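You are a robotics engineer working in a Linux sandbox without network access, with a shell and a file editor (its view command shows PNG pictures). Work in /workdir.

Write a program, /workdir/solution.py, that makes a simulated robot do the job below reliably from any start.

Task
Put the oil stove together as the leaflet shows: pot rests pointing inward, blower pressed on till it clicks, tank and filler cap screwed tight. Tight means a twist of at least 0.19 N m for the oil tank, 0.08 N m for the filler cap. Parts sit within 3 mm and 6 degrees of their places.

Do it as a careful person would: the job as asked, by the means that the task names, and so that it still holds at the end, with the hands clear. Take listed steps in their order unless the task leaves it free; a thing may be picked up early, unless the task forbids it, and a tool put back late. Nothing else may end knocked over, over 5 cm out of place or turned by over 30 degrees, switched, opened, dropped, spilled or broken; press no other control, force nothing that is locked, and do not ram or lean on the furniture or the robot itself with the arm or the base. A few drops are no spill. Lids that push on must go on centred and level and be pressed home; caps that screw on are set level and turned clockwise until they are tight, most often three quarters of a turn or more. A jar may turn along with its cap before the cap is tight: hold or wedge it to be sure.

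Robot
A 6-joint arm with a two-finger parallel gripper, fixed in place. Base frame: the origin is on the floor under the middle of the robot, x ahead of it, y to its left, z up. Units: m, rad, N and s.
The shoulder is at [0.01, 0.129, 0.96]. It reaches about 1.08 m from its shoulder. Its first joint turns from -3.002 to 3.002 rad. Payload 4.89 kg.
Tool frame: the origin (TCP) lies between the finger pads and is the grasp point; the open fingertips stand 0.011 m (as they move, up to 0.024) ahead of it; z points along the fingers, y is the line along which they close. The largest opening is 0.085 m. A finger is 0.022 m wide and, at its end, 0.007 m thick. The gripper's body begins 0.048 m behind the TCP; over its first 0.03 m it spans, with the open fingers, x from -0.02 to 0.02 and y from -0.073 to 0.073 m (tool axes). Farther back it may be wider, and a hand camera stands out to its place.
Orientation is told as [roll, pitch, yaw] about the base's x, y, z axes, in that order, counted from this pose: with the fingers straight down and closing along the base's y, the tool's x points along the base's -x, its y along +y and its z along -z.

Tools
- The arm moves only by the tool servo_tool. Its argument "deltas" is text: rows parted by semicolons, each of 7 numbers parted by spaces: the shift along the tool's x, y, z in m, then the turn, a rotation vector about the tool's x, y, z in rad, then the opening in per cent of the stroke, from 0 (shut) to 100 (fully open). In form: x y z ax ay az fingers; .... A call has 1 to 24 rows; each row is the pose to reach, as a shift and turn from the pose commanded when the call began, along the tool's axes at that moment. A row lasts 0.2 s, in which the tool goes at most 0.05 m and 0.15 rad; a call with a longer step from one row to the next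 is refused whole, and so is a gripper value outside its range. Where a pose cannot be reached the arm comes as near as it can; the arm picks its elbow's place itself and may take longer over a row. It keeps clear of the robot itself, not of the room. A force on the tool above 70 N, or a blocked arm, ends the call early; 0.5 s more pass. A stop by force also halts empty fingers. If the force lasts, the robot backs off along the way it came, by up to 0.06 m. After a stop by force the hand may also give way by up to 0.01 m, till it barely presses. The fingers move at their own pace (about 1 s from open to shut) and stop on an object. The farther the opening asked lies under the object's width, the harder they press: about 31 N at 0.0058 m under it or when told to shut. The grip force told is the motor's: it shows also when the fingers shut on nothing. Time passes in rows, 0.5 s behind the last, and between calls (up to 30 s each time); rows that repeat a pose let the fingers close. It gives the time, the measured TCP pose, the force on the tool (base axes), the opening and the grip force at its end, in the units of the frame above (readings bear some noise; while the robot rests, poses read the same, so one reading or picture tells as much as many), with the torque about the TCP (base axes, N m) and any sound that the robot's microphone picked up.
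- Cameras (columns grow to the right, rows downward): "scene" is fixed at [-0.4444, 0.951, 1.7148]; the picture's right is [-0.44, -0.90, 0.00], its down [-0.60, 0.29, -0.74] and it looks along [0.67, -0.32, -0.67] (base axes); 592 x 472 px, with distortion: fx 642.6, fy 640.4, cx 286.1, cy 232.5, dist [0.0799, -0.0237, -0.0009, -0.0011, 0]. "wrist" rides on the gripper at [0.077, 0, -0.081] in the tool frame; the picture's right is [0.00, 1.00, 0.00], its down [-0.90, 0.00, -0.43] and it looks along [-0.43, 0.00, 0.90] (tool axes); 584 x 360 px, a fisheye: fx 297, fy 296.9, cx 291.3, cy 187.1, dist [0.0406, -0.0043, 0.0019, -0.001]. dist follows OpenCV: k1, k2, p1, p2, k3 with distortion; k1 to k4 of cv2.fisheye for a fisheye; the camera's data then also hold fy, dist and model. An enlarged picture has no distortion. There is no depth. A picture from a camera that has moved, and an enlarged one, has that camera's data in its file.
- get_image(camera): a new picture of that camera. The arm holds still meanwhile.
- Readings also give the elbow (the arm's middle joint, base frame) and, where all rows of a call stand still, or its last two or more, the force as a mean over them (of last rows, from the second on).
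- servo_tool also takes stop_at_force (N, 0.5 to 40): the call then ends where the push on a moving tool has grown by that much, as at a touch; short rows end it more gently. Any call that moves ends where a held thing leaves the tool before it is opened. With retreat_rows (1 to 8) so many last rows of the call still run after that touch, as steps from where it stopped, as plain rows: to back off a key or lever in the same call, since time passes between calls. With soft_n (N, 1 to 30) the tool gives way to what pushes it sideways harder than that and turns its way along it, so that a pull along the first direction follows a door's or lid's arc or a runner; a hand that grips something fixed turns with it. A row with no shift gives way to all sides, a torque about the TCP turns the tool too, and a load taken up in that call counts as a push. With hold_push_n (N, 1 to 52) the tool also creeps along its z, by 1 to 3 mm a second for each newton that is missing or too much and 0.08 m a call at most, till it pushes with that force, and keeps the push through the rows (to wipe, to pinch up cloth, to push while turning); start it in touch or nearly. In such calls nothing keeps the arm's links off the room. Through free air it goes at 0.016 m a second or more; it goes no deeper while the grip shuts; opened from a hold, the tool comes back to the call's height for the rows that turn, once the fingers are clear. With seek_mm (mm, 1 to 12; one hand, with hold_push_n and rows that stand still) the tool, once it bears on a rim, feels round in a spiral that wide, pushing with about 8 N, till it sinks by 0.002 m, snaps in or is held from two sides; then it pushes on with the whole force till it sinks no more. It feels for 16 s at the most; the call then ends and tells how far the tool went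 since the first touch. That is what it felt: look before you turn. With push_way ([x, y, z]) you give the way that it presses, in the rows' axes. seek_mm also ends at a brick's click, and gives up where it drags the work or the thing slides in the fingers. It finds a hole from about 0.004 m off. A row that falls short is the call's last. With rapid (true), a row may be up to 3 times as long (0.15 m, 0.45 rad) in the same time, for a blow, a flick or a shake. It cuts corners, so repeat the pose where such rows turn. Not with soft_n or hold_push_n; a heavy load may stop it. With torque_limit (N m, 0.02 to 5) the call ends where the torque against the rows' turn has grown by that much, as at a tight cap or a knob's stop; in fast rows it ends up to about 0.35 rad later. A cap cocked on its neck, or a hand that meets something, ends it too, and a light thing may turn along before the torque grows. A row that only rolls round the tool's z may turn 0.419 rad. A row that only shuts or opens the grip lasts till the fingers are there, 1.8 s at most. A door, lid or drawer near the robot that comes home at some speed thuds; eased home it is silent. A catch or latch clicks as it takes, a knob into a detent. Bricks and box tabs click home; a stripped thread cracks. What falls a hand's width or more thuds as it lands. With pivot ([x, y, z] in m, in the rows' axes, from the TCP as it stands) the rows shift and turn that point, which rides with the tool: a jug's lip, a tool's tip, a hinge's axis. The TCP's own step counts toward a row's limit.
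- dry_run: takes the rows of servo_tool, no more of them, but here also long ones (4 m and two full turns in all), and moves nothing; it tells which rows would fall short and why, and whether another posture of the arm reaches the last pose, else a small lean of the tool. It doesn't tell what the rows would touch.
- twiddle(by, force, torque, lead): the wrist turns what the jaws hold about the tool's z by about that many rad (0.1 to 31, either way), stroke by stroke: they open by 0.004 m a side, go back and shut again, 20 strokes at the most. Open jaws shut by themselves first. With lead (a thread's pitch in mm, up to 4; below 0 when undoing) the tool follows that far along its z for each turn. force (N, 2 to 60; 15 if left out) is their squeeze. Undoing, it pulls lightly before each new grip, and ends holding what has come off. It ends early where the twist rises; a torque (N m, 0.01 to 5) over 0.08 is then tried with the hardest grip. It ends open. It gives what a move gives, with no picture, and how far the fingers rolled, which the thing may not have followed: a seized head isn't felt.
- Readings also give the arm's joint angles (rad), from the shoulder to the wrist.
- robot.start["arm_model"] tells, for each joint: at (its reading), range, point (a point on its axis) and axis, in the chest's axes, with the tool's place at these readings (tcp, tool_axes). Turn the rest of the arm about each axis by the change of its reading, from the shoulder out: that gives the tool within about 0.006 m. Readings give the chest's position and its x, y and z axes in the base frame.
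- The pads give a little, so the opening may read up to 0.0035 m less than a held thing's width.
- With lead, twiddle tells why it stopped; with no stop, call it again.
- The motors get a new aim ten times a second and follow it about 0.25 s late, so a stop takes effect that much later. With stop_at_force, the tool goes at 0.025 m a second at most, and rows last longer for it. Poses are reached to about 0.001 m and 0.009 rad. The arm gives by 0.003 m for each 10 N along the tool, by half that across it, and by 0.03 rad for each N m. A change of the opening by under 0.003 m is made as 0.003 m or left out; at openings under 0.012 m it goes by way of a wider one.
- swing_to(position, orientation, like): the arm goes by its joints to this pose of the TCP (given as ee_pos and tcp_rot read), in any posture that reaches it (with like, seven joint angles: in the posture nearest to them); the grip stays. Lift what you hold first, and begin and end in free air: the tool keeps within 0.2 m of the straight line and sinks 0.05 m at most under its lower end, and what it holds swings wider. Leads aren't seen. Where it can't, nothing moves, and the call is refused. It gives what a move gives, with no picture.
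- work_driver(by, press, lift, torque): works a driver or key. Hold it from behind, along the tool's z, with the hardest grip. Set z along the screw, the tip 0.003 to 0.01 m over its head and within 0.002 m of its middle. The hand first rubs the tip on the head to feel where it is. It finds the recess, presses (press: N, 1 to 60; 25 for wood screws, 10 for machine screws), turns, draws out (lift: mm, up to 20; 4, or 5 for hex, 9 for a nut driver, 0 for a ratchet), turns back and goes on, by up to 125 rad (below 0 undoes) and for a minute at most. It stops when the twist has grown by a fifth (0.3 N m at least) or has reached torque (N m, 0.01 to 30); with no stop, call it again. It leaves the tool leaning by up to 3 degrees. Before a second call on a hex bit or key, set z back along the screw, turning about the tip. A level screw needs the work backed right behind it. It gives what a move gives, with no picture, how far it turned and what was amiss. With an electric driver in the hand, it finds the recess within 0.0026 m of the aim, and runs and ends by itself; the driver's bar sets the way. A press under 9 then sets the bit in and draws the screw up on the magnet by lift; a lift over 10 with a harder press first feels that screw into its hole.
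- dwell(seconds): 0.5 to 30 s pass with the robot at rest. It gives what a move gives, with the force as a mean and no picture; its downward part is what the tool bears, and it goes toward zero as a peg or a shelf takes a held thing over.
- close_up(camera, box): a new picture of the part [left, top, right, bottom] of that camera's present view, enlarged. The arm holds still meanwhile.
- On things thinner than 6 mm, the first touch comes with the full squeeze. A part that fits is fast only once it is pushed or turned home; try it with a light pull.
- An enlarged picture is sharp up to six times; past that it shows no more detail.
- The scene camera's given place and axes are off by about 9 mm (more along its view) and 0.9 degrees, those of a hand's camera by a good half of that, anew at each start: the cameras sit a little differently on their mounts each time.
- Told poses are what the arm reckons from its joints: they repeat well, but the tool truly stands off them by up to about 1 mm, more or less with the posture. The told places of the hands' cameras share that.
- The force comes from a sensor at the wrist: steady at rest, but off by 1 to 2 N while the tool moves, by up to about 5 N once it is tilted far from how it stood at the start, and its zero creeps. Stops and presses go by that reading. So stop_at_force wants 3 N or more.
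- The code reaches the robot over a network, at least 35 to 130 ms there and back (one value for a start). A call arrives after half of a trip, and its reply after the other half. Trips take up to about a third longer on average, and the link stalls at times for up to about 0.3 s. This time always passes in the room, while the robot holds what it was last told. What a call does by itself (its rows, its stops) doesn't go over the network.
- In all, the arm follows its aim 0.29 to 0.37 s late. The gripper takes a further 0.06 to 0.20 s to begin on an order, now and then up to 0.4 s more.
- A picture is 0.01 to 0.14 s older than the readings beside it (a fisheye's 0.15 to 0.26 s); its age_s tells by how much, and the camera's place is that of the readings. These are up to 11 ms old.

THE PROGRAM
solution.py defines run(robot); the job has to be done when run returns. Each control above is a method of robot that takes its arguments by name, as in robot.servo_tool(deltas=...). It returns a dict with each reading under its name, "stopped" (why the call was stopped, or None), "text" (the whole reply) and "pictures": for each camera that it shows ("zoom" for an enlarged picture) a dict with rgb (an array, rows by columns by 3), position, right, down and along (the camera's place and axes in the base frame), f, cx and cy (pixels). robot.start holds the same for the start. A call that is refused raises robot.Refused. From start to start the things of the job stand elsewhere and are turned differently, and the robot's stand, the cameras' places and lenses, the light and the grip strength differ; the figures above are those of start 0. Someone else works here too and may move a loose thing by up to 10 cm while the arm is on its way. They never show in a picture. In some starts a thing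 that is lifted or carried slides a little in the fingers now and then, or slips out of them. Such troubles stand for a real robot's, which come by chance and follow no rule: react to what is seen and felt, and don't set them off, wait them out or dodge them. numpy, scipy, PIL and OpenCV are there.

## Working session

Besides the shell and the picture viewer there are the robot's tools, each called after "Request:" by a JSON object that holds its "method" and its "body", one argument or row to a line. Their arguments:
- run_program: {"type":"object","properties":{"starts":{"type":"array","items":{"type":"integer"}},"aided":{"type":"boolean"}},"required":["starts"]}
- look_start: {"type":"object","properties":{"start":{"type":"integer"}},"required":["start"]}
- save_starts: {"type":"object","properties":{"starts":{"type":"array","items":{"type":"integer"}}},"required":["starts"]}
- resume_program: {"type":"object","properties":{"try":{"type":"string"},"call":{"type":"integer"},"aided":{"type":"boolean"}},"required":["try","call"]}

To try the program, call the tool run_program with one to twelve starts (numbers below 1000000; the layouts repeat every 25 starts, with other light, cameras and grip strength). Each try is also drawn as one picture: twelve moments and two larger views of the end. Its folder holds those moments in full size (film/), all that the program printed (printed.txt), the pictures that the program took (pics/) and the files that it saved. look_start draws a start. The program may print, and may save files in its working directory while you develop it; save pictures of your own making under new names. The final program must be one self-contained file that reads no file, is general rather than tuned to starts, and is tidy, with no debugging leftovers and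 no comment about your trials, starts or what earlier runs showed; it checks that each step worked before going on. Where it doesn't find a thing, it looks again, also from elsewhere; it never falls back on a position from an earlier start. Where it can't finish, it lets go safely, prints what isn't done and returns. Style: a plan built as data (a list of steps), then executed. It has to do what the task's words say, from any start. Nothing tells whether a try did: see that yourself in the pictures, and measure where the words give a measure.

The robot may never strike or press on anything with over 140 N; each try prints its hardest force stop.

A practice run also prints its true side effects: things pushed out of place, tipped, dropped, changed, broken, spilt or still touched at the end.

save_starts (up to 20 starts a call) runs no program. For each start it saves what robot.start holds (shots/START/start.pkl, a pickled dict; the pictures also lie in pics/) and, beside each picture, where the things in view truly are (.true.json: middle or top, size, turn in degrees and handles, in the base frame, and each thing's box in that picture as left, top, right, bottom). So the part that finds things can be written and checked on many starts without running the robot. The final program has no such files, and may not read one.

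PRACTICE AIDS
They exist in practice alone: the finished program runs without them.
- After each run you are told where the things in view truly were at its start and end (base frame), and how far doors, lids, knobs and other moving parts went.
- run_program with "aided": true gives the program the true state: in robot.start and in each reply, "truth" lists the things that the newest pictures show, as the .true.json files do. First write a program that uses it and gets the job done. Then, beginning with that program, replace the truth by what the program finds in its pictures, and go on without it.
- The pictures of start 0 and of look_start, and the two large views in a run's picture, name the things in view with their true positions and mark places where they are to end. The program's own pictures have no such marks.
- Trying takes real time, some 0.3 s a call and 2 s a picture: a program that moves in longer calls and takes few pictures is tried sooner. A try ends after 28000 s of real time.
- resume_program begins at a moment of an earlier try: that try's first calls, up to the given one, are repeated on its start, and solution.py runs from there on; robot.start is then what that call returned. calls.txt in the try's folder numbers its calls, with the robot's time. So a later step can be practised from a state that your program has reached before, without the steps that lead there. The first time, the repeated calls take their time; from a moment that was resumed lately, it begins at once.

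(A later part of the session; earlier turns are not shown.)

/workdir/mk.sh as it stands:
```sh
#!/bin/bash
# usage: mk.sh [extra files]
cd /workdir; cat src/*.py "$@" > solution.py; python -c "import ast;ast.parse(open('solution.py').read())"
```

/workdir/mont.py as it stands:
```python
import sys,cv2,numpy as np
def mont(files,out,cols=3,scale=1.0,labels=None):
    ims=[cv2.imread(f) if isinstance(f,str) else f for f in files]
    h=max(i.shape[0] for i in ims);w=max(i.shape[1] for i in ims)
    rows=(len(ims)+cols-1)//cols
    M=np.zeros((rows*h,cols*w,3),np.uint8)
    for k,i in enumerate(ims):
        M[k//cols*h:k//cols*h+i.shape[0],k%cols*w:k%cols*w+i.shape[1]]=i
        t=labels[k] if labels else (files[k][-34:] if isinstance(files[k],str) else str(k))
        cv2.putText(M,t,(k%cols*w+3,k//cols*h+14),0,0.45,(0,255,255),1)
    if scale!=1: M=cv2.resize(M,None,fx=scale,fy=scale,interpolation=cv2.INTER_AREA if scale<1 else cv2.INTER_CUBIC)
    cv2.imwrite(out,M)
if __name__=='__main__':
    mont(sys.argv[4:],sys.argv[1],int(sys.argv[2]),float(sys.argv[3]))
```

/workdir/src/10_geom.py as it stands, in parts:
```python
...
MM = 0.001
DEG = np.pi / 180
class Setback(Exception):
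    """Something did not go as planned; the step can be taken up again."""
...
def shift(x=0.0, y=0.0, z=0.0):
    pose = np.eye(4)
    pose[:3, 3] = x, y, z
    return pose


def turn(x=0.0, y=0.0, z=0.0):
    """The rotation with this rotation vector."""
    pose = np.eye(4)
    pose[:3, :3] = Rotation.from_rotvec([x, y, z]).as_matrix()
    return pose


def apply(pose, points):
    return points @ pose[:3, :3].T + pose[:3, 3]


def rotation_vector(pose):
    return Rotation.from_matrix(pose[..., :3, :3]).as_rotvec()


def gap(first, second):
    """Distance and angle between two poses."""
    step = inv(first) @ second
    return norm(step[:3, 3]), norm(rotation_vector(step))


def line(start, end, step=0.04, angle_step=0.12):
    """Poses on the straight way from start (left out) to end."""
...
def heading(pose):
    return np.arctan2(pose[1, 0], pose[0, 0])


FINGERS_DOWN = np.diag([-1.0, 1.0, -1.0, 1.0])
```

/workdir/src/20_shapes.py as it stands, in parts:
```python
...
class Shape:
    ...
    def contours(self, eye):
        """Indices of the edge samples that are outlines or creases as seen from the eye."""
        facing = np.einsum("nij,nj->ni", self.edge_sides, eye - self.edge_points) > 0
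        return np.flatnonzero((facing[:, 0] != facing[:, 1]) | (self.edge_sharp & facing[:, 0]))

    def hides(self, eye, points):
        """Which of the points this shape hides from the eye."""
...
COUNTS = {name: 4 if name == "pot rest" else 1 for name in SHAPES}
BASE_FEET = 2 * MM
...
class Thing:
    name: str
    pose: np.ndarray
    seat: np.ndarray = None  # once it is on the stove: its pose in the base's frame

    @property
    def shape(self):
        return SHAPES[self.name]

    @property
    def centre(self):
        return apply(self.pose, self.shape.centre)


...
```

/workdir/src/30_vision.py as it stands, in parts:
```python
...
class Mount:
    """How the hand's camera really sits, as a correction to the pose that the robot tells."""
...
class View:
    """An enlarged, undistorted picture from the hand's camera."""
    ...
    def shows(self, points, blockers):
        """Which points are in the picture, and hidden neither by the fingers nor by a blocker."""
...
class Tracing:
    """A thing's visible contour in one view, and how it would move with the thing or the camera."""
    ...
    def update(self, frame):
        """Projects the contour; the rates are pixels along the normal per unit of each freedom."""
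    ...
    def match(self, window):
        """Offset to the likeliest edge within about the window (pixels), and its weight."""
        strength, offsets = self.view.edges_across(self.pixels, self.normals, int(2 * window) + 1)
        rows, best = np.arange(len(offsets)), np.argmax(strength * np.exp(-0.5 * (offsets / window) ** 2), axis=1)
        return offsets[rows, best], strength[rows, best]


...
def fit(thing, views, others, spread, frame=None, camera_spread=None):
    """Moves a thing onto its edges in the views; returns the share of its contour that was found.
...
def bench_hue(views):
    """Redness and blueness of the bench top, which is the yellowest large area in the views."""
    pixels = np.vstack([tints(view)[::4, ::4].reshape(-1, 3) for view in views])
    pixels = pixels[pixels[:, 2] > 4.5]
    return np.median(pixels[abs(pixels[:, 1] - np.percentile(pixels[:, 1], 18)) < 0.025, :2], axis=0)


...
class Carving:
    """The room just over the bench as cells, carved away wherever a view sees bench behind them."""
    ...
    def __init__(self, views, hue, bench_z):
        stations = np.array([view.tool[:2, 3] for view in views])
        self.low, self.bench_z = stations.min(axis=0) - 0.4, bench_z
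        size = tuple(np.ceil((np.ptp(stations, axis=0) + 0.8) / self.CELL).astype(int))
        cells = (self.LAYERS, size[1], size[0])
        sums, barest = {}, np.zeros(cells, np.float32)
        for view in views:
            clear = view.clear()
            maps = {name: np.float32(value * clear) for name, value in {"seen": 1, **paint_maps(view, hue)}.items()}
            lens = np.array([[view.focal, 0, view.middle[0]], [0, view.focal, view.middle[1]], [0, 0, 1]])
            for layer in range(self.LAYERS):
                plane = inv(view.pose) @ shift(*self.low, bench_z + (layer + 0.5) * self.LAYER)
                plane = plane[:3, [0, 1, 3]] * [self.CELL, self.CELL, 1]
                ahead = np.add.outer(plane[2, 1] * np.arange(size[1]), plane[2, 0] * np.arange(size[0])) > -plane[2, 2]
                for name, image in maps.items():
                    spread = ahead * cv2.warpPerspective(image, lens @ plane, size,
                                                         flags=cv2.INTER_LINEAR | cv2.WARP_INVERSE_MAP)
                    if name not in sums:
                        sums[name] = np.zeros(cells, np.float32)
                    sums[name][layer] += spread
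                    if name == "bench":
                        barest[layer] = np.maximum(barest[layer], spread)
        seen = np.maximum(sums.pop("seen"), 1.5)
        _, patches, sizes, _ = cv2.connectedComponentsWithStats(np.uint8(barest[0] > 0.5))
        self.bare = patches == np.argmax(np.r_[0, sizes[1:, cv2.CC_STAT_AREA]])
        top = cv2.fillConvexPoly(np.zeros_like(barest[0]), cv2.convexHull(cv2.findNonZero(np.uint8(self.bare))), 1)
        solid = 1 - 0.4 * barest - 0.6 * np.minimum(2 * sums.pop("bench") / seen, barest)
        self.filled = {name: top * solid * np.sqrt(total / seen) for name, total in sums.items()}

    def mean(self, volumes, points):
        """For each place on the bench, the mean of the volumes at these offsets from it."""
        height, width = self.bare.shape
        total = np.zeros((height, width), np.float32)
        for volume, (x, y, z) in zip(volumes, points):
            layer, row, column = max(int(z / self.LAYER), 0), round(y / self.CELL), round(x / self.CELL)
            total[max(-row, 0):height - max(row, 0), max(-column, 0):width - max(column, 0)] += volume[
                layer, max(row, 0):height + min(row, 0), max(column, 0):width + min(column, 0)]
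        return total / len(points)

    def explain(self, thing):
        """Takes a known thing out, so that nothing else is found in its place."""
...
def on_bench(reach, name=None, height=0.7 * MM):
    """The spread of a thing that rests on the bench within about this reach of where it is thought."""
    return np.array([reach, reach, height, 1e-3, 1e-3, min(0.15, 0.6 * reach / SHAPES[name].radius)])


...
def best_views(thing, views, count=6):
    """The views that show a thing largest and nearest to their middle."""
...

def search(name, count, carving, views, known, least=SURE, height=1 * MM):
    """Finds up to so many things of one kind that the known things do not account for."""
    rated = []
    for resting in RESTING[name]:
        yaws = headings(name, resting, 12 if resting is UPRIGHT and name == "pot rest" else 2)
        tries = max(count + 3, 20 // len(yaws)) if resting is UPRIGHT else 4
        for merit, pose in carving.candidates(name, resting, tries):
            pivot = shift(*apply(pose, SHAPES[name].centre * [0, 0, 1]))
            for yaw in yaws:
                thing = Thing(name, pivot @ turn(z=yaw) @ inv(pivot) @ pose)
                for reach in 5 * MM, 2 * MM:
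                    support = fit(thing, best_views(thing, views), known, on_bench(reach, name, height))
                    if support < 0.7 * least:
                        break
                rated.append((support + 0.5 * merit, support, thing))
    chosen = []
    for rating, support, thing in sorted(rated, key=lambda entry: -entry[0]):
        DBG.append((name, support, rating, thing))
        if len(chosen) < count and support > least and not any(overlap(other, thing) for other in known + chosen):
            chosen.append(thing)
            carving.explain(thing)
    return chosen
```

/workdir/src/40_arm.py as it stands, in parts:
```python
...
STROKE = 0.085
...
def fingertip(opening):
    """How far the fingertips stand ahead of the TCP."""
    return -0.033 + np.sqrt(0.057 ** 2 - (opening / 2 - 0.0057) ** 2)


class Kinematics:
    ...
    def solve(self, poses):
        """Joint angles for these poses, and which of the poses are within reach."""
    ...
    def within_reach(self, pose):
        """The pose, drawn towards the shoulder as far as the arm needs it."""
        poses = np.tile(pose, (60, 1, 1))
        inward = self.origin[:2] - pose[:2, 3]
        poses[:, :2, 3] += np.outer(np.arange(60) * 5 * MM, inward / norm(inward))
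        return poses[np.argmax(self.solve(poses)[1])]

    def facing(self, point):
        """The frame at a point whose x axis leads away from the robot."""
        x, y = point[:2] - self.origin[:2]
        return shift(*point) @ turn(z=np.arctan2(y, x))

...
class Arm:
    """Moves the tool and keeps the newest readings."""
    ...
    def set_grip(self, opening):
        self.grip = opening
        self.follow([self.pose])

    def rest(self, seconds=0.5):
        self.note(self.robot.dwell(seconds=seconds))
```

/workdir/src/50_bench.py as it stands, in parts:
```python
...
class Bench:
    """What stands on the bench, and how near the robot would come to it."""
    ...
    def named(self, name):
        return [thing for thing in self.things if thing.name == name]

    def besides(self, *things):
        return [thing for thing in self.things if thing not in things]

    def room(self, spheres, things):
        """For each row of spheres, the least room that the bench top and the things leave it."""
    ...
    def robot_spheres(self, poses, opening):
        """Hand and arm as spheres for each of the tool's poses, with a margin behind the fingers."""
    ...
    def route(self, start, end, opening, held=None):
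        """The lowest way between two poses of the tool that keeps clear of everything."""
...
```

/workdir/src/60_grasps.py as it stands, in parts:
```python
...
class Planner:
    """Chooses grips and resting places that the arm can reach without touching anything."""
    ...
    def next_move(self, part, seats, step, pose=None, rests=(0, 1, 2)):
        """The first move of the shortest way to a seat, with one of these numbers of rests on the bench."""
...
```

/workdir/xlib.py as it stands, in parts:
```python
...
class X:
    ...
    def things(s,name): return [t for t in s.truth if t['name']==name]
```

```bash
cd /workdir; export OMP_NUM_THREADS=1
python - <<'E'
p='src/20_shapes.py';s=open(p).read()
s=s.replace("    seat: np.ndarray = None  # once it is on the stove: its pose in the base's frame\n","    step: object = None  # the step that has put it on the stove\n")
open(p,'w').write(s)
p='src/30_vision.py';s=open(p).read()
s=s.replace('''    def mean(self''','''    def inner_places(self):
        """Places on the bench that are well inside its edges."""
        rows, columns = np.nonzero(cv2.erode(self.top, np.ones((31, 31), np.uint8))[::5, ::5])
        return self.low + 5 * self.CELL * np.c_[columns, rows]

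    def mean(self''')
s=s.replace('''        self.bare = patches == np.argmax(np.r_[0, sizes[1:, cv2.CC_STAT_AREA]])
        top = cv2.fillConvexPoly(np.zeros_like(barest[0]), cv2.convexHull(cv2.findNonZero(np.uint8(self.bare))), 1)
''','''        bare = np.uint8(patches == np.argmax(np.r_[0, sizes[1:, cv2.CC_STAT_AREA]]))
        self.top = cv2.fillConvexPoly(bare, cv2.convexHull(cv2.findNonZero(bare)), 1)
''').replace("self.bare.shape","self.top.shape").replace("{name: top * solid","{name: self.top * solid")
s=s.replace("        DBG.append((name, support, rating, thing))\n","")
open(p,'w').write(s)
E
cat > src/80_job.py <<'E'


# ----------------------------------------------------------------------------------------- job

WIDE, NEAR = [110, 0, 474, 250], [146, 90, 438, 270]


class Job:
    def __init__(self, robot):
        self.robot, self.arm, self.mount = robot, Arm(robot), Mount()
        self.kinematics = self.arm.kinematics
        self.bench = Bench(self.kinematics)
        self.planner = Planner(self.bench)
        self.held, self.grip, self.in_hand = None, None, None
        self.hue = None

    # Moving

    def follow(self, poses, **options):
        stopped = self.arm.follow(poses, **options)
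        if self.held:
            self.held.pose = self.arm.pose @ self.in_hand
        return stopped

    def travel(self, goal):
        """Takes the tool to a pose in free air, around everything."""
        if not self.kinematics.solve(goal)[1][0]:
            raise Setback("a pose is out of reach")
        stopped = self.follow(self.bench.route(self.arm.pose, goal, self.arm.grip, self.held))
        if stopped or gap(self.arm.pose, goal)[0] > 5 * MM:
            raise Setback(f"the arm was held up on its way ({stopped})")

    def glide(self, goal):
        """A short straight move in free air."""
        stopped = self.follow(line(self.arm.pose, goal, 0.015, 0.06) + [goal])
        if stopped:
            raise Setback(f"the arm was held up ({stopped})")

    def creep(self, goal, force, step=2 * MM):
        """A slow straight move that ends at a touch; returns whether it did."""
        return bool(self.follow(line(self.arm.pose, goal, step), stop_at_force=force))

    # Looking

    def look(self, box=NEAR):
        picture = self.robot.close_up(camera="wrist", box=box)["pictures"]["zoom"]
        return View(picture, self.mount, self.arm.pose, round(self.arm.opening, 3))

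    def survey(self):
        """Views of the whole bench from well above it; the scene camera tells which way it lies."""
        scene = self.robot.start["pictures"]["scene"]
        eye, along = np.array(scene["position"]), np.array(scene["along"])
        middle = heading(self.kinematics.facing(eye + along * (self.bench.z - eye[2]) / along[2]))
        views = []
        for index, degrees in enumerate(np.linspace(-40, 40, 9)):
            out, tilt = (0.58, 0) if index % 2 else (0.76, 10 * DEG)
            pose = (shift(*self.kinematics.origin[:2]) @ turn(z=middle + degrees * DEG)
                    @ shift(out, 0, self.bench.z + 0.36) @ turn(y=-tilt) @ FINGERS_DOWN)
            self.travel(pose)
            views.append(self.look(WIDE))
        return views

    def circle(self, point, distance, angles):
        """Views of a point from around it, at these (spin, outward lean, sideways lean) of the tool."""
        views = []
        for spin, outward, aside in np.array(angles) * DEG:
            pose = self.kinematics.facing(point) @ turn(x=aside, y=-outward) @ turn(z=spin) @ FINGERS_DOWN
            pose = self.kinematics.within_reach(pose @ shift(z=-distance))
            if self.bench.room(self.bench.robot_spheres(pose, self.arm.grip), self.bench.things)[0] > 15 * MM:
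                self.travel(pose)
                views.append(self.look(WIDE))
        return views

    def calibrate(self, base, views):
        """Finds how the camera really sits by fitting the base to views from many sides."""
        for reach in 5 * MM, 3 * MM:
            support = fit(base, views, self.bench.besides(base), on_bench(reach, "base", 4 * MM),
                          camera_spread=[4 * MM] * 3 + [0.008] * 3)
        self.bench.z = base.pose[2, 3] - BASE_FEET
        return support

    def get_bearings(self):
        views = self.survey()
        self.hue = bench_hue(views)
        carving = Carving(views, self.hue, self.bench.z)
        self.bench.inner = carving.inner_places()
        base, = search("base", 1, carving, views, [], 0.2, 4 * MM)
        self.calibrate(base, views)
        self.bench.things = [base] + search("leaflet", 1, carving, views, [base], 0.4, 3 * MM)
        views += self.circle(base.centre, 0.17, [(0, 25, 0), (90, 5, 22), (140, 15, -20), (0, -8, 0),
                                                 (-90, 5, -22), (-140, 15, 20)])
        log("calibrated", self.calibrate(base, views), self.bench.z)
        self.bench.things = [base]
        self.take_stock(views)

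    def take_stock(self, views):
        carving = Carving(views, self.hue, self.bench.z)
        for thing in self.bench.things:
            carving.explain(thing)
        for name, count in COUNTS.items():
            if missing := count - len(self.bench.named(name)):
                self.bench.things += search(name, missing, carving, views, self.bench.things)

    def see_loose(self, part, view, reach):
        """Fits a part that stands on the bench."""
        support = fit(part, [view], self.bench.besides(part), on_bench(reach, part.name, 0.4 * MM))
        log("loose", part.name, support, view=view)
        if support < 0.45:
            raise Setback(f"the {part.name} is not where it was")

    def see_held(self, view):
        """Fits the part in the fingers."""
        part = self.held
        pads = self.arm.pose @ shift(z=fingertip(self.grip.width) - 12 * MM)
        before = part.pose
        support = fit(part, [view], [], [2 * MM, 0.4 * MM, 2 * MM, 0.01, 0.05, 0.01], pads)
        log("held", part.name, support, inv(pads) @ part.pose @ inv(before) @ pads, view=view)
        self.in_hand = inv(self.arm.pose) @ part.pose
        return support

    # Handling

    def pick(self, part, move):
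        grip = move.grip
        part.pose = move.source
        self.arm.grip = grip.opening
        self.travel(part.pose @ grip.tool @ shift(z=-grip.back))
        self.see_loose(part, self.look(), 3 * MM)
        self.glide(part.pose @ grip.tool @ shift(z=-grip.back))
        if self.creep(part.pose @ grip.tool, 6, 5 * MM):
            raise Setback(f"the fingers met something on the way to the {part.name}")
        self.arm.set_grip(max(grip.width - 10 * MM, 0))
        log("gripped", self.arm.opening, grip.width)
        self.held, self.grip, self.in_hand = part, grip, inv(grip.tool)
        self.glide(shift(z=LIFT) @ self.arm.pose)
        self.arm.rest()
        log("lifted", self.arm.opening, self.arm.force)
        self.see_held(self.look())

    def release(self):
        part, self.held = self.held, None
        self.arm.set_grip(self.grip.opening)
        self.glide(self.arm.pose @ shift(z=-self.grip.back))
        return part

    def put_down(self, goal):
        self.travel(shift(z=LIFT) @ goal @ inv(self.in_hand))
        self.see_held(self.look())
        self.glide(shift(z=4 * MM) @ goal @ inv(self.in_hand))
        touched = self.creep(shift(z=-4 * MM) @ goal @ inv(self.in_hand), 4, 0.8 * MM)
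        log("put down", touched, self.held.pose[2, 3] - goal[2, 3], self.arm.force, self.arm.text)
        self.held.pose = goal
        self.see_loose(self.release(), self.look(), 2 * MM)

    def line_up(self, step, seat):
        """Holds the part just over its seat, by sight."""
        carrier = self.bench.named(step.onto)[0]
        self.travel(shift(z=step.entry + HOVER) @ carrier.pose @ seat @ inv(self.in_hand))
        for _ in range(3):
            view = self.look()
            self.see_held(view)
            before = carrier.pose
            support = fit(carrier, [view], self.bench.besides(carrier), on_bench(1 * MM, carrier.name, 0.5 * MM))
            log("carrier", support, inv(before) @ carrier.pose, view=view)
            goal = shift(z=step.entry + HOVER) @ carrier.pose @ seat @ inv(self.in_hand)
            distance, angle = gap(self.arm.pose, goal)
            self.glide(goal)
            if distance < 1 * MM and angle < 0.015:
                break
        return carrier.pose @ seat

    def insert(self, step, goal):
        seat = inv(self.bench.named(step.onto)[0].pose) @ goal
        goal = self.line_up(step, seat)
        touched = self.creep(shift(z=-3 * MM) @ goal @ inv(self.in_hand), 6, 1.5 * MM)
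        log("inserted", touched, inv(goal) @ self.held.pose, self.arm.force, self.arm.text)
        return goal

    def do(self, step):
        for _ in range(4):
            carrier = self.bench.named(step.onto)[0]
            seats = [carrier.pose @ seat for seat in step.seats]
            seats = [seat for seat in seats if not any(
                other.step and norm(other.pose[:3, 3] - seat[:3, 3]) < 0.01 for other in self.bench.named(step.part))]
            parts = sorted([part for part in self.bench.named(step.part) if not part.step],
                           key=lambda part: norm(part.centre[:2]))
            part = parts[0]
            move = self.planner.next_move(part, seats, step)
            self.pick(part, move)
            if not move.final:
                self.put_down(move.goal)
                continue
            self.insert(step, move.goal)
            if step.press or step.twist:
                return
            self.release().step = step
            log("seated", fit(part, [view := self.look()], self.bench.besides(part), [1 * MM] * 3 + [0.02] * 3),
                inv(move.goal) @ part.pose, view=view)
            return
E
cat > dev/log.py <<'E'


import pickle, time
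_n=[0];JOB=[None];_t0=time.time()
def _fmt(a):
    if isinstance(a,np.ndarray):
        if a.shape==(4,4): return '<%s mm %s deg>'%(' '.join('%.1f'%x for x in a[:3,3]*1000),' '.join('%.1f'%x for x in rotation_vector(a)/DEG))
        return '['+' '.join('%.3g'%x for x in a.ravel())+']'
    if isinstance(a,(float,np.floating)): return '%.4g'%a
    return str(a)
def log(*args,view=None):
    tag=''
    if view is not None:
        _n[0]+=1;tag=' #%d'%_n[0]
        im=view.rgb[...,::-1].copy();things=JOB[0].bench.things
        for t in things:
            tr=Tracing(t,view,[o for o in things if o is not t],400)
            if len(tr.points)<3: continue
            tr.update(np.eye(4));off,st=tr.match(2.)
            for p,o,s in zip(tr.pixels,off,st): cv2.circle(im,tuple(np.round(p*16).astype(int)),14,(0,255,0) if abs(o)<1.5 and s>.2 else (0,0,255),-1,cv2.LINE_AA,4)
        cv2.imwrite('o%03d.jpg'%_n[0],im)
    print(' '.join(_fmt(a) for a in args)+tag,flush=True)
def save(job,name):
    pickle.dump(dict(things=[(t.name,t.pose,PLAN.index(t.step) if t.step else None) for t in job.bench.things],z=job.bench.z,inner=job.bench.inner,hue=job.hue,mount=job.mount.correction,held=job.bench.things.index(job.held) if job.held else None,in_hand=job.in_hand,grip=job.grip and (job.grip.tool,job.grip.width,job.grip.cost,job.grip.back),g=job.arm.grip,start={k:v for k,v in job.robot.start.items()}),open(name,'wb'))
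E
cat > dev/e1.py <<'E'

def run(robot):
    job=Job(robot);JOB[0]=job
    job.get_bearings()
    for t in job.bench.things: log(t.name,t.pose)
    for i,step in enumerate(PLAN[:8]):
        print('==',step.title);save(job,'state%d.pkl'%i)
        job.do(step)
    save(job,'state8.pkl')
E
./mk.sh dev/log.py dev/e1.py
```

```text
(no output)
```

Request:
{"method": "run_program", "body": {
  "starts": [5],
  "aided": true
}}

```text
start 5: the program crashed; ended at 142 s after 58 calls; force stops 0; side effects: none; picture: runs/011_start5/film.png
truly, at the start (base frame, m): stove base middle [0.615, -0.1, 0.791], turned -90.0 degrees; air riser middle [0.646, 0.15, 0.775], turned -110.0 degrees; brass burner head middle [0.854, 0.292, 0.753], turned -76.0 degrees; flame sleeve middle [0.834, 0.097, 0.794], turned 23.0 degrees; pot rest middle [0.841, -0.38, 0.795], turned 143.0 degrees; pot rest middle [0.529, -0.38, 0.795], turned 146.0 degrees; pot rest middle [0.787, -0.184, 0.795], turned 1.0 degrees; pot rest middle [0.801, -0.576, 0.795], turned -55.0 degrees; battery blower middle [0.799, -0.06, 0.767], turned -17.0 degrees; oil tank middle [0.628, 0.271, 0.768], turned -109.0 degrees; filler cap middle [0.68, -0.362, 0.747], turned -10.0 degrees; pot rest block middle [0.697, -0.46, 0.758], turned 0.0 degrees
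truly, at the end (base frame, m): stove base middle [0.615, -0.1, 0.791], turned -90.0 degrees; air riser middle [0.615, -0.1, 0.807], turned -147.0 degrees; brass burner head middle [0.871, 0.275, 0.756], turned -76.0 degrees; flame sleeve middle [0.834, 0.097, 0.794], turned 23.0 degrees; pot rest middle [0.841, -0.38, 0.795], turned 143.0 degrees; pot rest middle [0.787, -0.184, 0.795], turned 1.0 degrees; battery blower middle [0.799, -0.06, 0.767], turned -17.0 degrees; oil tank middle [0.628, 0.271, 0.768], turned -109.0 degrees
 -366.4 738.9 mm 0.0 0.0 -34.9 deg>
pot rest <823.7 -366.0 738.5 mm 0.0 -0.0 -36.8 deg>
pot rest <808.1 -183.1 738.3 mm -0.0 0.0 -179.4 deg>
pot rest <813.5 -593.0 738.1 mm -0.0 -0.0 125.0 deg>
riser <644.8 150.9 739.3 mm -0.0 0.0 7.5 deg>
cap <679.8 -361.3 738.2 mm 0.0 0.0 -6.9 deg>
== air riser onto the peg
loose riser 0.8335 #1
gripped 0.0295 0.03
lifted 0.0295 [-0.18 -0.46 -1.73]
held riser 0.9712 <1.1 -0.1 -0.6 mm 0.4 -0.1 -0.0 deg> #2
held riser 0.8398 <-0.3 0.2 -0.1 mm 0.1 -0.0 0.0 deg> #3
carrier 0.8284 <0.1 0.0 0.0 mm 0.0 -0.0 -0.0 deg> #4
held riser 0.8816 <0.1 -0.1 -0.0 mm -0.0 0.1 0.0 deg> #5
carrier 0.8553 <-0.0 -0.1 -0.1 mm 0.0 -0.0 -0.0 deg> #6
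inserted True <0.0 -0.3 0.1 mm 0.1 0.0 0.1 deg> [-0.4 -0.4 0.1] clock: 122.3
ee_pos: [0.6153, -0.1004, 0.8333]
tcp_rot: [0.009, 0.002, -0.513]
ft_force: [-0.4, -0.4, 0.1]
wrist_torque: [0.03, -0.08, 0.0]
opening: 0.0295
grasp_force: 26.0
joint angles: [-0.422, 0.407, 0.0, 1.939, 2.346, 1.562, 0.091]
elbow: [0.216, -0.0629, 1.3498]
joints allow a turn about the tool's z of: [2.967, -3.142]
chest position: [-0.0, 0.0001, 0.96]
chest axes: [[1.0, 0.0, 0.0], [0.0, 1.0, 0.0], [0.0, 0.0, 1.0]]
stopped in row 20: the force on the tool changed by as much as was asked; the commanded pose now lies on the row's line, as far along as the tool got
seated 0.8434 <0.0 -0.4 0.2 mm -0.0 -0.1 0.1 deg> #7
== burner head into the riser
loose head 0.9297 #8
gripped 0.0395 0.0398
lifted 0.0395 [0.1 0.01 -1.9]
held head 0.9824 <0.3 0.1 0.4 mm 0.2 1.3 0.0 deg> #9
Traceback (most recent call last):
  File "solution.py", line 1287, in run
    job.do(step)
    ~~~~~~^^^^^^
  File "solution.py", line 1249, in do
    self.insert(step, move.goal)
    ~~~~~~~~~~~^^^^^^^^^^^^^^^^^
  File "solution.py", line 1230, in insert
    goal = self.line_up(step, seat)
  File "solution.py", line 1214, in line_up
    self.travel(shift(z=step.entry + HOVER) @ carrier.pose @ seat @ inv(self.in_hand))
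    ~~~~~~~~~~~^^^^^^^^^^^^^^^^^^^^^^^^^^^^^^^^^^^^^^^^^^^^^^^^^^^^^^^^^^^^^^^^^^^^^^^
  File "solution.py", line 1087, in travel
    raise Setback(f"the arm was held up on its way ({stopped})")
<run_path>.Setback: the arm was held up on its way (stopped in row 5: the held thing left the tool; the commanded pose is now the measured one)
```

```bash
cd /workdir; wc -l src/*.py; ls runs/011_start5 | head -30; head -12 runs/011_start5/printed.txt; tail -8 runs/011_start5/calls.txt | cut -c1-250; python -c "
from mont import mont
mont(['runs/011_start5/o%03d.jpg'%i for i in (1,2,4,7,8,9)],'v/a.png',3,0.75)"
```

```text
   74 src/10_geom.py
  227 src/20_shapes.py
  346 src/30_vision.py
  134 src/40_arm.py
   87 src/50_bench.py
  161 src/60_grasps.py
   27 src/70_plan.py
  199 src/80_job.py
 1255 total
calls.txt
film
film.png
o001.jpg
o002.jpg
o003.jpg
o004.jpg
o005.jpg
o006.jpg
o007.jpg
o008.jpg
o009.jpg
pics
printed.txt
solution.py
state0.pkl
state1.pkl
calibrated 0.766 0.7388
base <614.6 -99.3 740.8 mm -0.1 0.1 -89.5 deg>
leaflet <946.4 -163.5 742.2 mm 0.0 0.1 3.1 deg>
block <697.1 -459.0 738.4 mm 0.1 0.1 0.1 deg>
sleeve <833.1 97.5 738.5 mm 0.0 0.1 -2.4 deg>
tank <643.0 314.9 766.7 mm 83.5 58.9 -83.5 deg>
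blower <758.3 -47.0 765.5 mm 13.1 89.4 -13.1 deg>
head <852.8 292.4 739.7 mm -0.0 0.0 -4.1 deg>
pot rest <511.1 -366.4 738.9 mm 0.0 0.0 -34.9 deg>
pot rest <823.7 -366.0 738.5 mm 0.0 -0.0 -36.8 deg>
pot rest <808.1 -183.1 738.3 mm -0.0 0.0 -179.4 deg>
pot rest <813.5 -593.0 738.1 mm -0.0 -0.0 125.0 deg>
51 131.7 s close_up
52 133.1 s servo_tool
53 135.7 s servo_tool
54 137.3 s servo_tool
55 138.7 s servo_tool
56 139.9 s dwell
57 140.0 s close_up
58 141.9 s servo_tool
```

View /workdir/v/a.png

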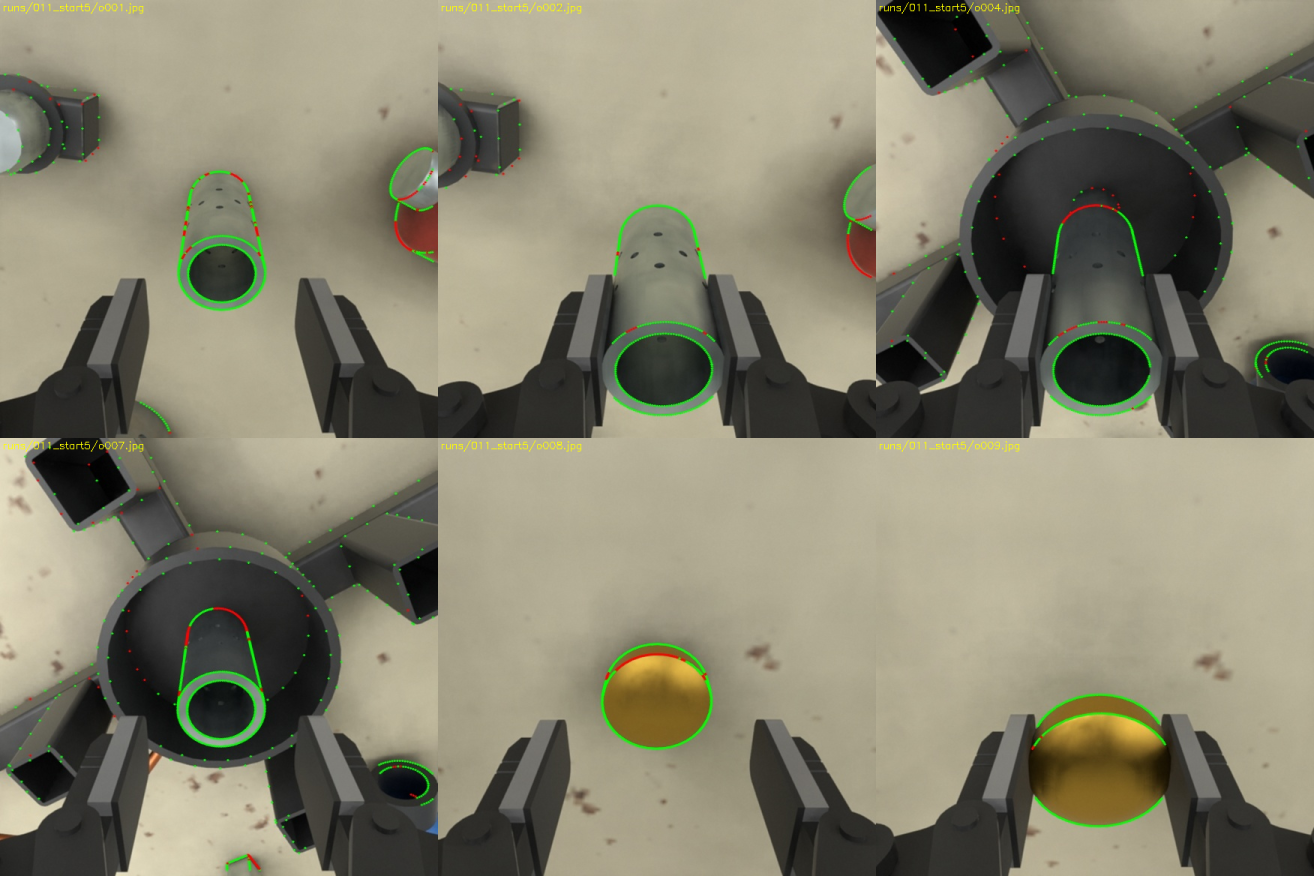

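```bash
cd /workdir; export OMP_NUM_THREADS=1
python - <<'E'
p='src/20_shapes.py';s=open(p).read()
s=s.replace("    step: object = None  # the step that has put it on the stove\n","    step: object = None  # the step that has put it on the stove\n")
open(p,'w').write(s)
p='src/30_vision.py';s=open(p).read()
s=s.replace('''def search(name,''','''def in_sight(thing, views, others):
    """The views that show at least half of a thing's contour."""
    def share(view):
        chosen = thing.shape.contours(apply(inv(thing.pose), view.pose[:3, 3]))
        points = apply(thing.pose, thing.shape.edge_points[chosen[::len(chosen) // 100 + 1]])
        return view.shows(points, [thing, *others]).sum() / max(np.sum(~thing.shape.hides(
            apply(inv(thing.pose), view.pose[:3, 3]), apply(inv(thing.pose), points))), 1)

    return [view for view in best_views(thing, views) if share(view) > 0.5]


def search(name,''')
open(p,'w').write(s)
p='src/80_job.py';s=open(p).read()
a=s.index('    def take_stock(');b=s.index('    def see_loose(')
s=s[:a]+'''    def take_stock(self, views):
        """Checks the known things against these views, and searches them for the missing ones."""
        bench = self.bench
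        for thing in list(bench.things):
            if showing := in_sight(thing, views, bench.besides(thing)):
                seen = Thing(thing.name, thing.pose)
                support = fit(seen, showing, bench.besides(thing), on_bench(2 * MM, thing.name, 1 * MM))
                log("check", thing.name, support, len(showing), inv(thing.pose) @ seen.pose)
                if support < 0.45:
                    bench.things.remove(thing)
        if self.missing():
            carving = Carving(views, self.hue, bench.z)
            for thing in bench.things:
                carving.explain(thing)
            for name in self.missing():
                found = search(name, COUNTS[name] - len(bench.named(name)), carving, views, bench.things)
                bench.things += found
                log("found", name, *[thing.pose for thing in found])
        log("missing", self.missing(), view=views[0])

    def missing(self):
        return [name for name, count in COUNTS.items() if len(self.bench.named(name)) < count]

    def look_for_things(self, point):
        """Looks around a point for what is missing, and then over the whole bench."""
        point = np.array([*point[:2], self.bench.z])
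        views = self.circle(point, 0.26, [(0, 10, 0), (70, 10, 20), (0, -12, 0), (-70, 10, -20)])
        self.take_stock(views)
        if self.missing():
            self.take_stock(views + self.survey())

'''+s[b:]
s=s.replace('''        if support < 0.45:
            raise Setback(f"the {part.name} is not where it was")
''','''        if support < 0.5:
            self.bench.things.remove(part)
            raise Setback(f"the {part.name} is not where it was")
''')
s=s.replace('''        stopped = self.arm.follow(poses, **options)
        if self.held:
            self.held.pose = self.arm.pose @ self.in_hand
        return stopped
''','''        stopped = self.arm.follow(poses, **options)
        if self.held:
            self.held.pose = self.arm.pose @ self.in_hand
            if "left the tool" in (stopped or "") or self.arm.opening < self.grip.width - 5 * MM:
                self.lose()
        return stopped

    def lose(self):
        part, self.held = self.held, None
        self.bench.things.remove(part)
        raise Setback(f"the {part.name} slipped out of the fingers")
''')
s=s.replace('''    def do(self, step):
        for _ in range(4):
''','''    def recover(self):
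        point = self.arm.pose[:3, 3]
        self.follow(line(self.arm.pose, self.kinematics.within_reach(shift(z=0.1) @ self.arm.pose)))
        self.arm.set_grip(STROKE)
        self.look_for_things(point)

    def do(self, step):
        for _ in range(5):
            try:
                return self.attempt(step)
            except Setback as setback:
                print("Setback:", setback)
                if self.held:
                    raise
                self.recover()

    def attempt(self, step):
        for _ in range(4):
''')
s=s.replace('''            part = parts[0]
            move = self.planner.next_move(part, seats, step)
''','''            part = parts[0]
            move = self.planner.next_move(part, seats, step)
            log("move", move.final, move.source, move.grip.tool, move.goal)
''')
s=s.replace('''inv(goal) @ self.held.pose, self.arm.force, self.arm.text)''','''inv(goal) @ self.held.pose, self.arm.force)''').replace("self.arm.force, self.arm.text)","self.arm.force)")
open(p,'w').write(s)
E
sed -i "s/    for t in job.bench.things: log(t.name,t.pose)//" dev/e1.py
./mk.sh dev/log.py dev/e1.py
```

```text
(no output)
```

Request:
{"method": "run_program", "body": {
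  "starts": [5,0],
  "aided": true
}}

```text
start 5: the program ran to its end; ended at 379 s after 182 calls; force stops 0; side effects: stove blower is still touched; picture: runs/012_start5/film.png
truly, at the start (base frame, m): stove base middle [0.615, -0.1, 0.791], turned -90.0 degrees; air riser middle [0.646, 0.15, 0.775], turned -110.0 degrees; brass burner head middle [0.854, 0.292, 0.753], turned -76.0 degrees; flame sleeve middle [0.834, 0.097, 0.794], turned 23.0 degrees; pot rest middle [0.841, -0.38, 0.795], turned 143.0 degrees; pot rest middle [0.529, -0.38, 0.795], turned 146.0 degrees; pot rest middle [0.787, -0.184, 0.795], turned 1.0 degrees; pot rest middle [0.801, -0.576, 0.795], turned -55.0 degrees; battery blower middle [0.799, -0.06, 0.767], turned -17.0 degrees; oil tank middle [0.628, 0.271, 0.768], turned -109.0 degrees; filler cap middle [0.68, -0.362, 0.747], turned -10.0 degrees; pot rest block middle [0.697, -0.46, 0.758], turned 0.0 degrees
truly, at the end (base frame, m): stove base middle [0.615, -0.1, 0.791], turned -90.0 degrees; air riser middle [0.615, -0.1, 0.807], turned -148.0 degrees; brass burner head middle [0.615, -0.1, 0.842], turned -166.0 degrees; flame sleeve middle [0.615, -0.101, 0.826], turned 12.0 degrees; pot rest middle [0.614, -0.038, 0.852], turned 90.0 degrees; pot rest middle [0.553, -0.1, 0.852], turned -180.0 degrees; pot rest middle [0.677, -0.1, 0.852], turned 1.0 degrees; pot rest middle [0.615, -0.163, 0.852], turned -90.0 degrees; battery blower middle [0.613, 0.065, 0.814], turned 154.0 degrees; oil tank middle [0.628, 0.271, 0.768], turned -109.0 degrees; filler cap middle [0.68, -0.362, 0.747], turned -10.0 degrees
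ted 0.8141 <0.5 0.6 3.1 mm 0.2 -0.8 0.0 deg> #27
== pot rest 2 into a socket, fin inward
move True <808.1 -183.2 737.8 mm -0.1 -0.1 -179.2 deg> <0.0 0.0 93.6 mm 180.0 -0.0 0.0 deg> <698.6 -98.6 793.8 mm -0.1 0.0 -179.6 deg>
loose pot rest 0.8476 #28
gripped 0.0248 0.0248
lifted 0.0248 [-0.26 -0.07 -2.48]
held pot rest 0.9472 <0.2 0.2 0.1 mm -0.4 0.3 -0.2 deg> #29
held pot rest 0.891 <0.2 -0.2 0.3 mm -0.1 -0.1 0.0 deg> #30
carrier 0.3133 <0.4 -0.1 -0.1 mm -0.0 0.0 0.3 deg> #31
inserted True <-0.6 0.2 3.8 mm 0.0 0.1 0.1 deg> [0.4 0.4 0.5]
seated 0.84 <-0.4 0.1 1.1 mm -0.1 0.0 0.3 deg> #32
== pot rest 3 into a socket, fin inward
move True <823.4 -366.0 738.3 mm -0.0 -0.0 -36.8 deg> <0.0 0.0 93.6 mm 0.0 180.0 0.0 deg> <613.6 -15.6 793.8 mm -0.0 0.1 -89.3 deg>
loose pot rest 0.8326 #33
gripped 0.0248 0.0248
lifted 0.0248 [0.27 0.2 -2.17]
held pot rest 0.8443 <0.3 0.3 0.5 mm -0.2 0.3 -0.2 deg> #34
held pot rest 0.9004 <0.6 0.0 -0.4 mm -0.2 -0.6 -0.2 deg> #35
carrier 0.8187 <0.0 0.2 0.1 mm 0.0 -0.0 -0.2 deg> #36
held pot rest 0.7846 <0.4 -0.4 0.5 mm 0.4 2.1 0.1 deg> #37
carrier 0.8156 <-0.1 -0.2 -0.2 mm 0.0 -0.0 -0.0 deg> #38
held pot rest 0.8818 <-0.7 0.6 -0.9 mm -0.3 -2.1 -0.2 deg> #39
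carrier 0.81 <0.4 0.0 0.3 mm -0.0 -0.0 -0.0 deg> #40
inserted True <0.4 0.3 2.1 mm 0.1 -0.2 -0.2 deg> [0.3 -0.3 0.4]
seated 0.8876 <0.9 1.1 1.1 mm 0.6 -1.0 -0.6 deg> #41
== pot rest 4 into a socket, fin inward
move True <813.5 -593.0 737.7 mm -0.0 -0.0 125.1 deg> <2.9 -0.0 93.1 mm -177.3 0.0 31.3 deg> <615.2 -183.9 793.8 mm 0.1 0.0 90.4 deg>
loose pot rest 0.7555 #42
gripped 0.0253 0.0248
lifted 0.0253 [0.59 0.13 -2.66]
held pot rest 0.8521 <-0.1 0.1 -0.5 mm -0.1 0.2 -0.4 deg> #43
held pot rest 0.8654 <0.2 -0.2 0.1 mm 0.0 -0.3 -0.1 deg> #44
carrier 0 <0.0 0.0 0.0 mm -0.0 0.0 -0.0 deg> #45
held pot rest 0.9417 <0.2 0.2 -0.2 mm 0.0 0.4 0.1 deg> #46
carrier 0 <0.0 0.0 0.0 mm -0.0 0.0 -0.0 deg> #47
inserted True <-0.5 0.2 1.1 mm 0.1 0.4 0.2 deg> [1.2 0.5 -0.4]
seated 0.903 <-0.4 0.5 1.2 mm 0.0 -0.0 -0.0 deg> #48
== blower pressed onto the spigot
move True <758.5 -47.0 765.0 mm 24.6 86.6 -1.3 deg> <-10.3 0.0 57.9 mm 0.0 120.0 0.0 deg> <613.2 65.1 769.6 mm 0.0 0.1 -14.6 deg>
loose blower 0.9321 #49
gripped 0.0535 0.054
lifted 0.0535 [-0.31 -0.34 -1.23]
held blower 0.973 <-0.2 0.3 0.3 mm -0.0 0.3 -0.1 deg> #50
held blower 0.9479 <0.7 -0.2 0.9 mm -0.0 0.4 0.1 deg> #51
carrier 0.4458 <-0.3 -0.6 0.0 mm -0.0 0.0 -0.2 deg> #52
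inserted True <-0.0 0.1 1.0 mm 0.1 -0.2 -0.0 deg> [2.5 -1.1 0.7]

start 0: the program ran to its end; ended at 370 s after 191 calls; force stops 0; side effects: stove blower is still touched; picture: runs/012_start0/film.png
truly, at the start (base frame, m): stove base middle [0.525, 0.53, 0.791], turned -45.0 degrees; air riser middle [0.301, 0.508, 0.775], turned -93.0 degrees; brass burner head middle [0.297, 0.662, 0.753], turned -58.0 degrees; flame sleeve middle [0.474, 0.929, 0.794], turned -157.0 degrees; pot rest middle [0.78, 0.203, 0.795], turned -69.0 degrees; pot rest middle [0.65, 0.653, 0.795], turned -173.0 degrees; pot rest middle [0.584, 0.25, 0.795], turned -86.0 degrees; pot rest middle [0.742, 0.415, 0.795], turned -113.0 degrees; battery blower middle [0.396, 0.807, 0.767], turned -130.0 degrees; oil tank middle [0.253, 0.882, 0.768], turned 147.0 degrees; filler cap middle [0.503, 0.331, 0.747], turned 176.0 degrees
truly, at the end (base frame, m): stove base middle [0.525, 0.53, 0.791], turned -45.0 degrees; brass burner head middle [0.525, 0.53, 0.842], turned -86.0 degrees; flame sleeve middle [0.526, 0.53, 0.826], turned -177.0 degrees; pot rest middle [0.569, 0.575, 0.852], turned 45.0 degrees; pot rest middle [0.57, 0.487, 0.852], turned -45.0 degrees; pot rest middle [0.482, 0.486, 0.852], turned -135.0 degrees; pot rest middle [0.481, 0.574, 0.852], turned 135.0 degrees; battery blower middle [0.409, 0.636, 0.837], turned 89.0 degrees; oil tank middle [0.253, 0.882, 0.768], turned 147.0 degrees; filler cap middle [0.503, 0.331, 0.747], turned 176.0 degrees; leaflet middle [0.766, 0.764, 0.873], turned -43.0 degrees
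 fin inward
move True <733.0 395.2 738.8 mm -0.0 -0.0 66.8 deg> <0.0 0.0 93.6 mm 0.0 180.0 0.0 deg> <465.5 589.3 794.5 mm 0.0 -0.1 -44.6 deg>
loose pot rest 0.818 #39
gripped 0.0248 0.0248
lifted 0.0248 [-0.12 -0.27 -2.13]
held pot rest 0.821 <0.4 -0.0 -0.6 mm -0.7 -0.5 -0.0 deg> #40
held pot rest 0.8217 <-1.4 -0.2 0.3 mm 0.0 -0.1 -0.1 deg> #41
carrier 0.7747 <-0.3 -0.5 0.3 mm -0.0 0.0 0.0 deg> #42
held pot rest 0.816 <0.3 0.2 0.0 mm 0.0 -0.1 -0.0 deg> #43
carrier 0.7637 <0.1 -0.0 -0.1 mm -0.0 0.0 -0.0 deg> #44
inserted True <0.9 0.7 1.1 mm 0.1 -0.1 -0.3 deg> [0.5 -0.6 0.4]
seated 0.8173 <0.0 -0.2 0.8 mm -0.0 0.4 -0.7 deg> #45
== pot rest 4 into a socket, fin inward
move True <627.7 650.5 739.0 mm 0.0 -0.0 7.0 deg> <0.0 0.0 93.6 mm 0.0 180.0 0.0 deg> <584.5 471.0 794.7 mm -0.0 0.0 135.4 deg>
loose pot rest 0.847 #46
gripped 0.0248 0.0248
lifted 0.0248 [-0.33 -0.23 -2.45]
held pot rest 0.806 <-0.1 -0.4 -0.4 mm -0.0 -0.1 0.1 deg> #47
held pot rest 0.7863 <1.3 0.5 -1.2 mm -0.2 -1.3 -0.1 deg> #48
carrier 0.7541 <-0.2 0.3 0.0 mm -0.0 0.0 -0.0 deg> #49
held pot rest 0.7493 <-0.3 -0.2 0.5 mm -0.1 2.6 -0.1 deg> #50
carrier 0.7834 <0.5 0.3 0.2 mm -0.0 0.0 0.0 deg> #51
held pot rest 0.77 <0.8 0.4 -0.9 mm 0.1 -2.7 0.1 deg> #52
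carrier 0.7404 <-0.1 -0.2 -0.4 mm 0.0 0.0 -0.0 deg> #53
inserted True <0.4 -0.3 3.6 mm -0.1 -0.1 0.1 deg> [0.1 0.1 0.9]
seated 0.8446 <0.4 -1.0 0.7 mm 0.0 -0.1 0.5 deg> #54
== blower pressed onto the spigot
move True <421.9 838.5 766.1 mm 39.5 -83.6 39.5 deg> <1.2 0.0 59.4 mm -0.0 -140.0 -0.0 deg> <407.8 646.1 770.1 mm -0.0 0.0 105.4 deg>
loose blower 0.2695 #55
Setback: the blower is not where it was
check base 0.6755 1 <0.2 0.1 -0.1 mm -0.0 -0.0 0.1 deg>
check tank 0.9005 4 <0.5 0.1 -0.1 mm -0.1 0.0 0.0 deg>
found blower <474.2 901.6 765.7 mm 97.2 45.8 -97.2 deg>
missing [] #56
move True <474.2 901.6 765.7 mm 28.7 -89.7 50.9 deg> <8.3 0.0 81.9 mm -0.0 -140.0 -0.0 deg> <407.8 646.1 770.1 mm -0.0 0.0 105.4 deg>
loose blower 0.6021 #57
gripped 0.0535 0.054
lifted 0.0535 [-2.2 -1.05 0.04]
held blower 0.7439 <2.7 0.1 -3.1 mm -0.1 -8.6 -0.0 deg> #58
held blower 0.8259 <-0.8 0.2 0.8 mm 0.1 -6.5 0.1 deg> #59
carrier 0.8671 <-0.0 -0.4 0.1 mm -0.0 0.0 -0.2 deg> #60
held blower 0.7992 <0.0 0.0 0.3 mm 0.1 -0.2 0.0 deg> #61
carrier 0.7812 <0.4 -0.9 0.1 mm -0.0 0.0 -0.1 deg> #62
held blower 0.8193 <-0.0 -0.2 -0.3 mm 0.1 -0.1 0.0 deg> #63
carrier 0.8014 <-0.3 1.0 -0.2 mm -0.0 0.0 0.0 deg> #64
inserted True <-1.0 1.5 26.1 mm -0.5 -1.7 0.5 deg> [2.6 2.1 0.5]
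```

```bash
cd /workdir; sed -n 1,48p runs/012_start5/printed.txt | cut -c1-150; python -c "
from mont import mont
mont(['runs/012_start5/o%03d.jpg'%i for i in (10,31,45,52)]+['runs/012_start0/o%03d.jpg'%i for i in (50,55,57,59)],'v/a.png',4,0.6)"
```

```text
calibrated 0.7728 0.7385
check base 0.7727 6 <-0.0 -0.0 -0.0 mm -0.0 0.0 0.0 deg>
found leaflet <946.9 -163.8 741.0 mm -0.0 0.1 3.1 deg>
found block <697.1 -459.1 737.5 mm 0.0 0.1 0.1 deg>
found sleeve <833.2 97.6 738.0 mm -0.0 0.1 -1.4 deg>
found tank <642.9 315.2 766.5 mm 83.3 59.0 -83.3 deg>
found blower <758.5 -47.0 765.0 mm 13.1 89.4 -13.1 deg>
found head <853.2 292.6 738.8 mm -0.0 0.0 -3.0 deg>
found pot rest <511.0 -366.4 738.7 mm 0.0 0.0 -34.6 deg> <823.4 -366.0 738.3 mm -0.0 -0.0 -36.8 deg> <808.1 -183.2 737.8 mm -0.1 -0.1 -179.2 deg> <813
found riser <645.1 150.9 739.2 mm -0.0 0.1 7.7 deg>
found cap <679.8 -361.2 738.0 mm 0.0 0.0 -1.9 deg>
missing [] #1
== air riser onto the peg
move True <645.1 150.9 739.2 mm -0.0 0.1 7.7 deg> <0.0 0.0 63.2 mm 0.0 180.0 0.0 deg> <614.7 -99.3 770.5 mm 0.0 0.1 -29.5 deg>
loose riser 0.8376 #2
gripped 0.0295 0.03
lifted 0.0295 [-0.3 -0.39 -1.73]
held riser 0.975 <-0.2 -0.1 -0.2 mm 0.3 0.0 -0.0 deg> #3
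held riser 0.8585 <0.4 0.6 0.1 mm -0.1 0.1 0.0 deg> #4
carrier 0.846 <0.0 -0.2 -0.1 mm -0.0 -0.0 -0.0 deg> #5
inserted True <0.1 0.4 -0.0 mm 0.1 0.0 0.1 deg> [0 0.7 0.4]
seated 0.83 <0.3 -0.1 -0.1 mm -0.1 0.0 0.0 deg> #6
== burner head into the riser
move True <853.2 292.6 738.8 mm 0.0 0.0 12.0 deg> <0.0 0.0 28.5 mm 0.0 180.0 0.0 deg> <615.0 -99.4 826.7 mm -0.1 0.1 -29.5 deg>
loose head 0.9297 #7
gripped 0.0395 0.0398
Setback: the head slipped out of the fingers
check sleeve 0.8522 3 <0.3 -0.4 -0.2 mm 0.0 0.0 -0.4 deg>
check tank 0.8806 1 <0.5 0.0 0.2 mm -0.2 0.0 -0.0 deg>
check blower 0.6679 1 <-0.5 -0.4 0.3 mm -0.1 0.0 -0.0 deg>
found head <853.7 297.6 746.8 mm -40.4 43.1 79.3 deg>
missing [] #8
move True <853.7 297.6 746.8 mm -44.4 36.4 65.6 deg> <-6.2 0.0 35.4 mm 0.0 160.0 0.0 deg> <615.0 -99.4 826.7 mm -0.1 0.1 -29.5 deg>
loose head 0.9216 #9
gripped 0.0395 0.0398
lifted 0.0395 [0.82 0.53 -2.66]
held head 0.9293 <0.7 0.0 -0.1 mm 0.2 0.5 -0.0 deg> #10
held head 0.93 <0.2 0.3 1.7 mm -0.6 0.9 0.2 deg> #11
carrier 0.711 <-0.5 0.1 -0.2 mm 0.0 0.0 -0.0 deg> #12
held head 0.9138 <-0.1 -0.2 -0.0 mm -0.1 0.0 0.1 deg> #13
carrier 0.7168 <0.7 -0.4 0.2 mm 0.0 0.0 -0.0 deg> #14
inserted True <0.1 -0.3 -0.1 mm -0.1 -0.0 -0.0 deg> [1.4 0.1 -0.3]
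seated 0.9716 <0.3 -0.6 -0.3 mm -0.2 0.3 -0.0 deg> #15
== flame sleeve into the bowl
move True <833.2 97.6 738.0 mm -0.0 0.1 -1.4 deg> <0.0 43.5 112.8 mm 0.0 180.0 0.0 deg> <614.5 -99.3 770.4 mm 0.0 0.1 -14.6 deg>
loose sleeve 0.7823 #16
gripped 0.0032 0.0024
lifted 0.0032 [-0.31 0.25 -4.79]
```

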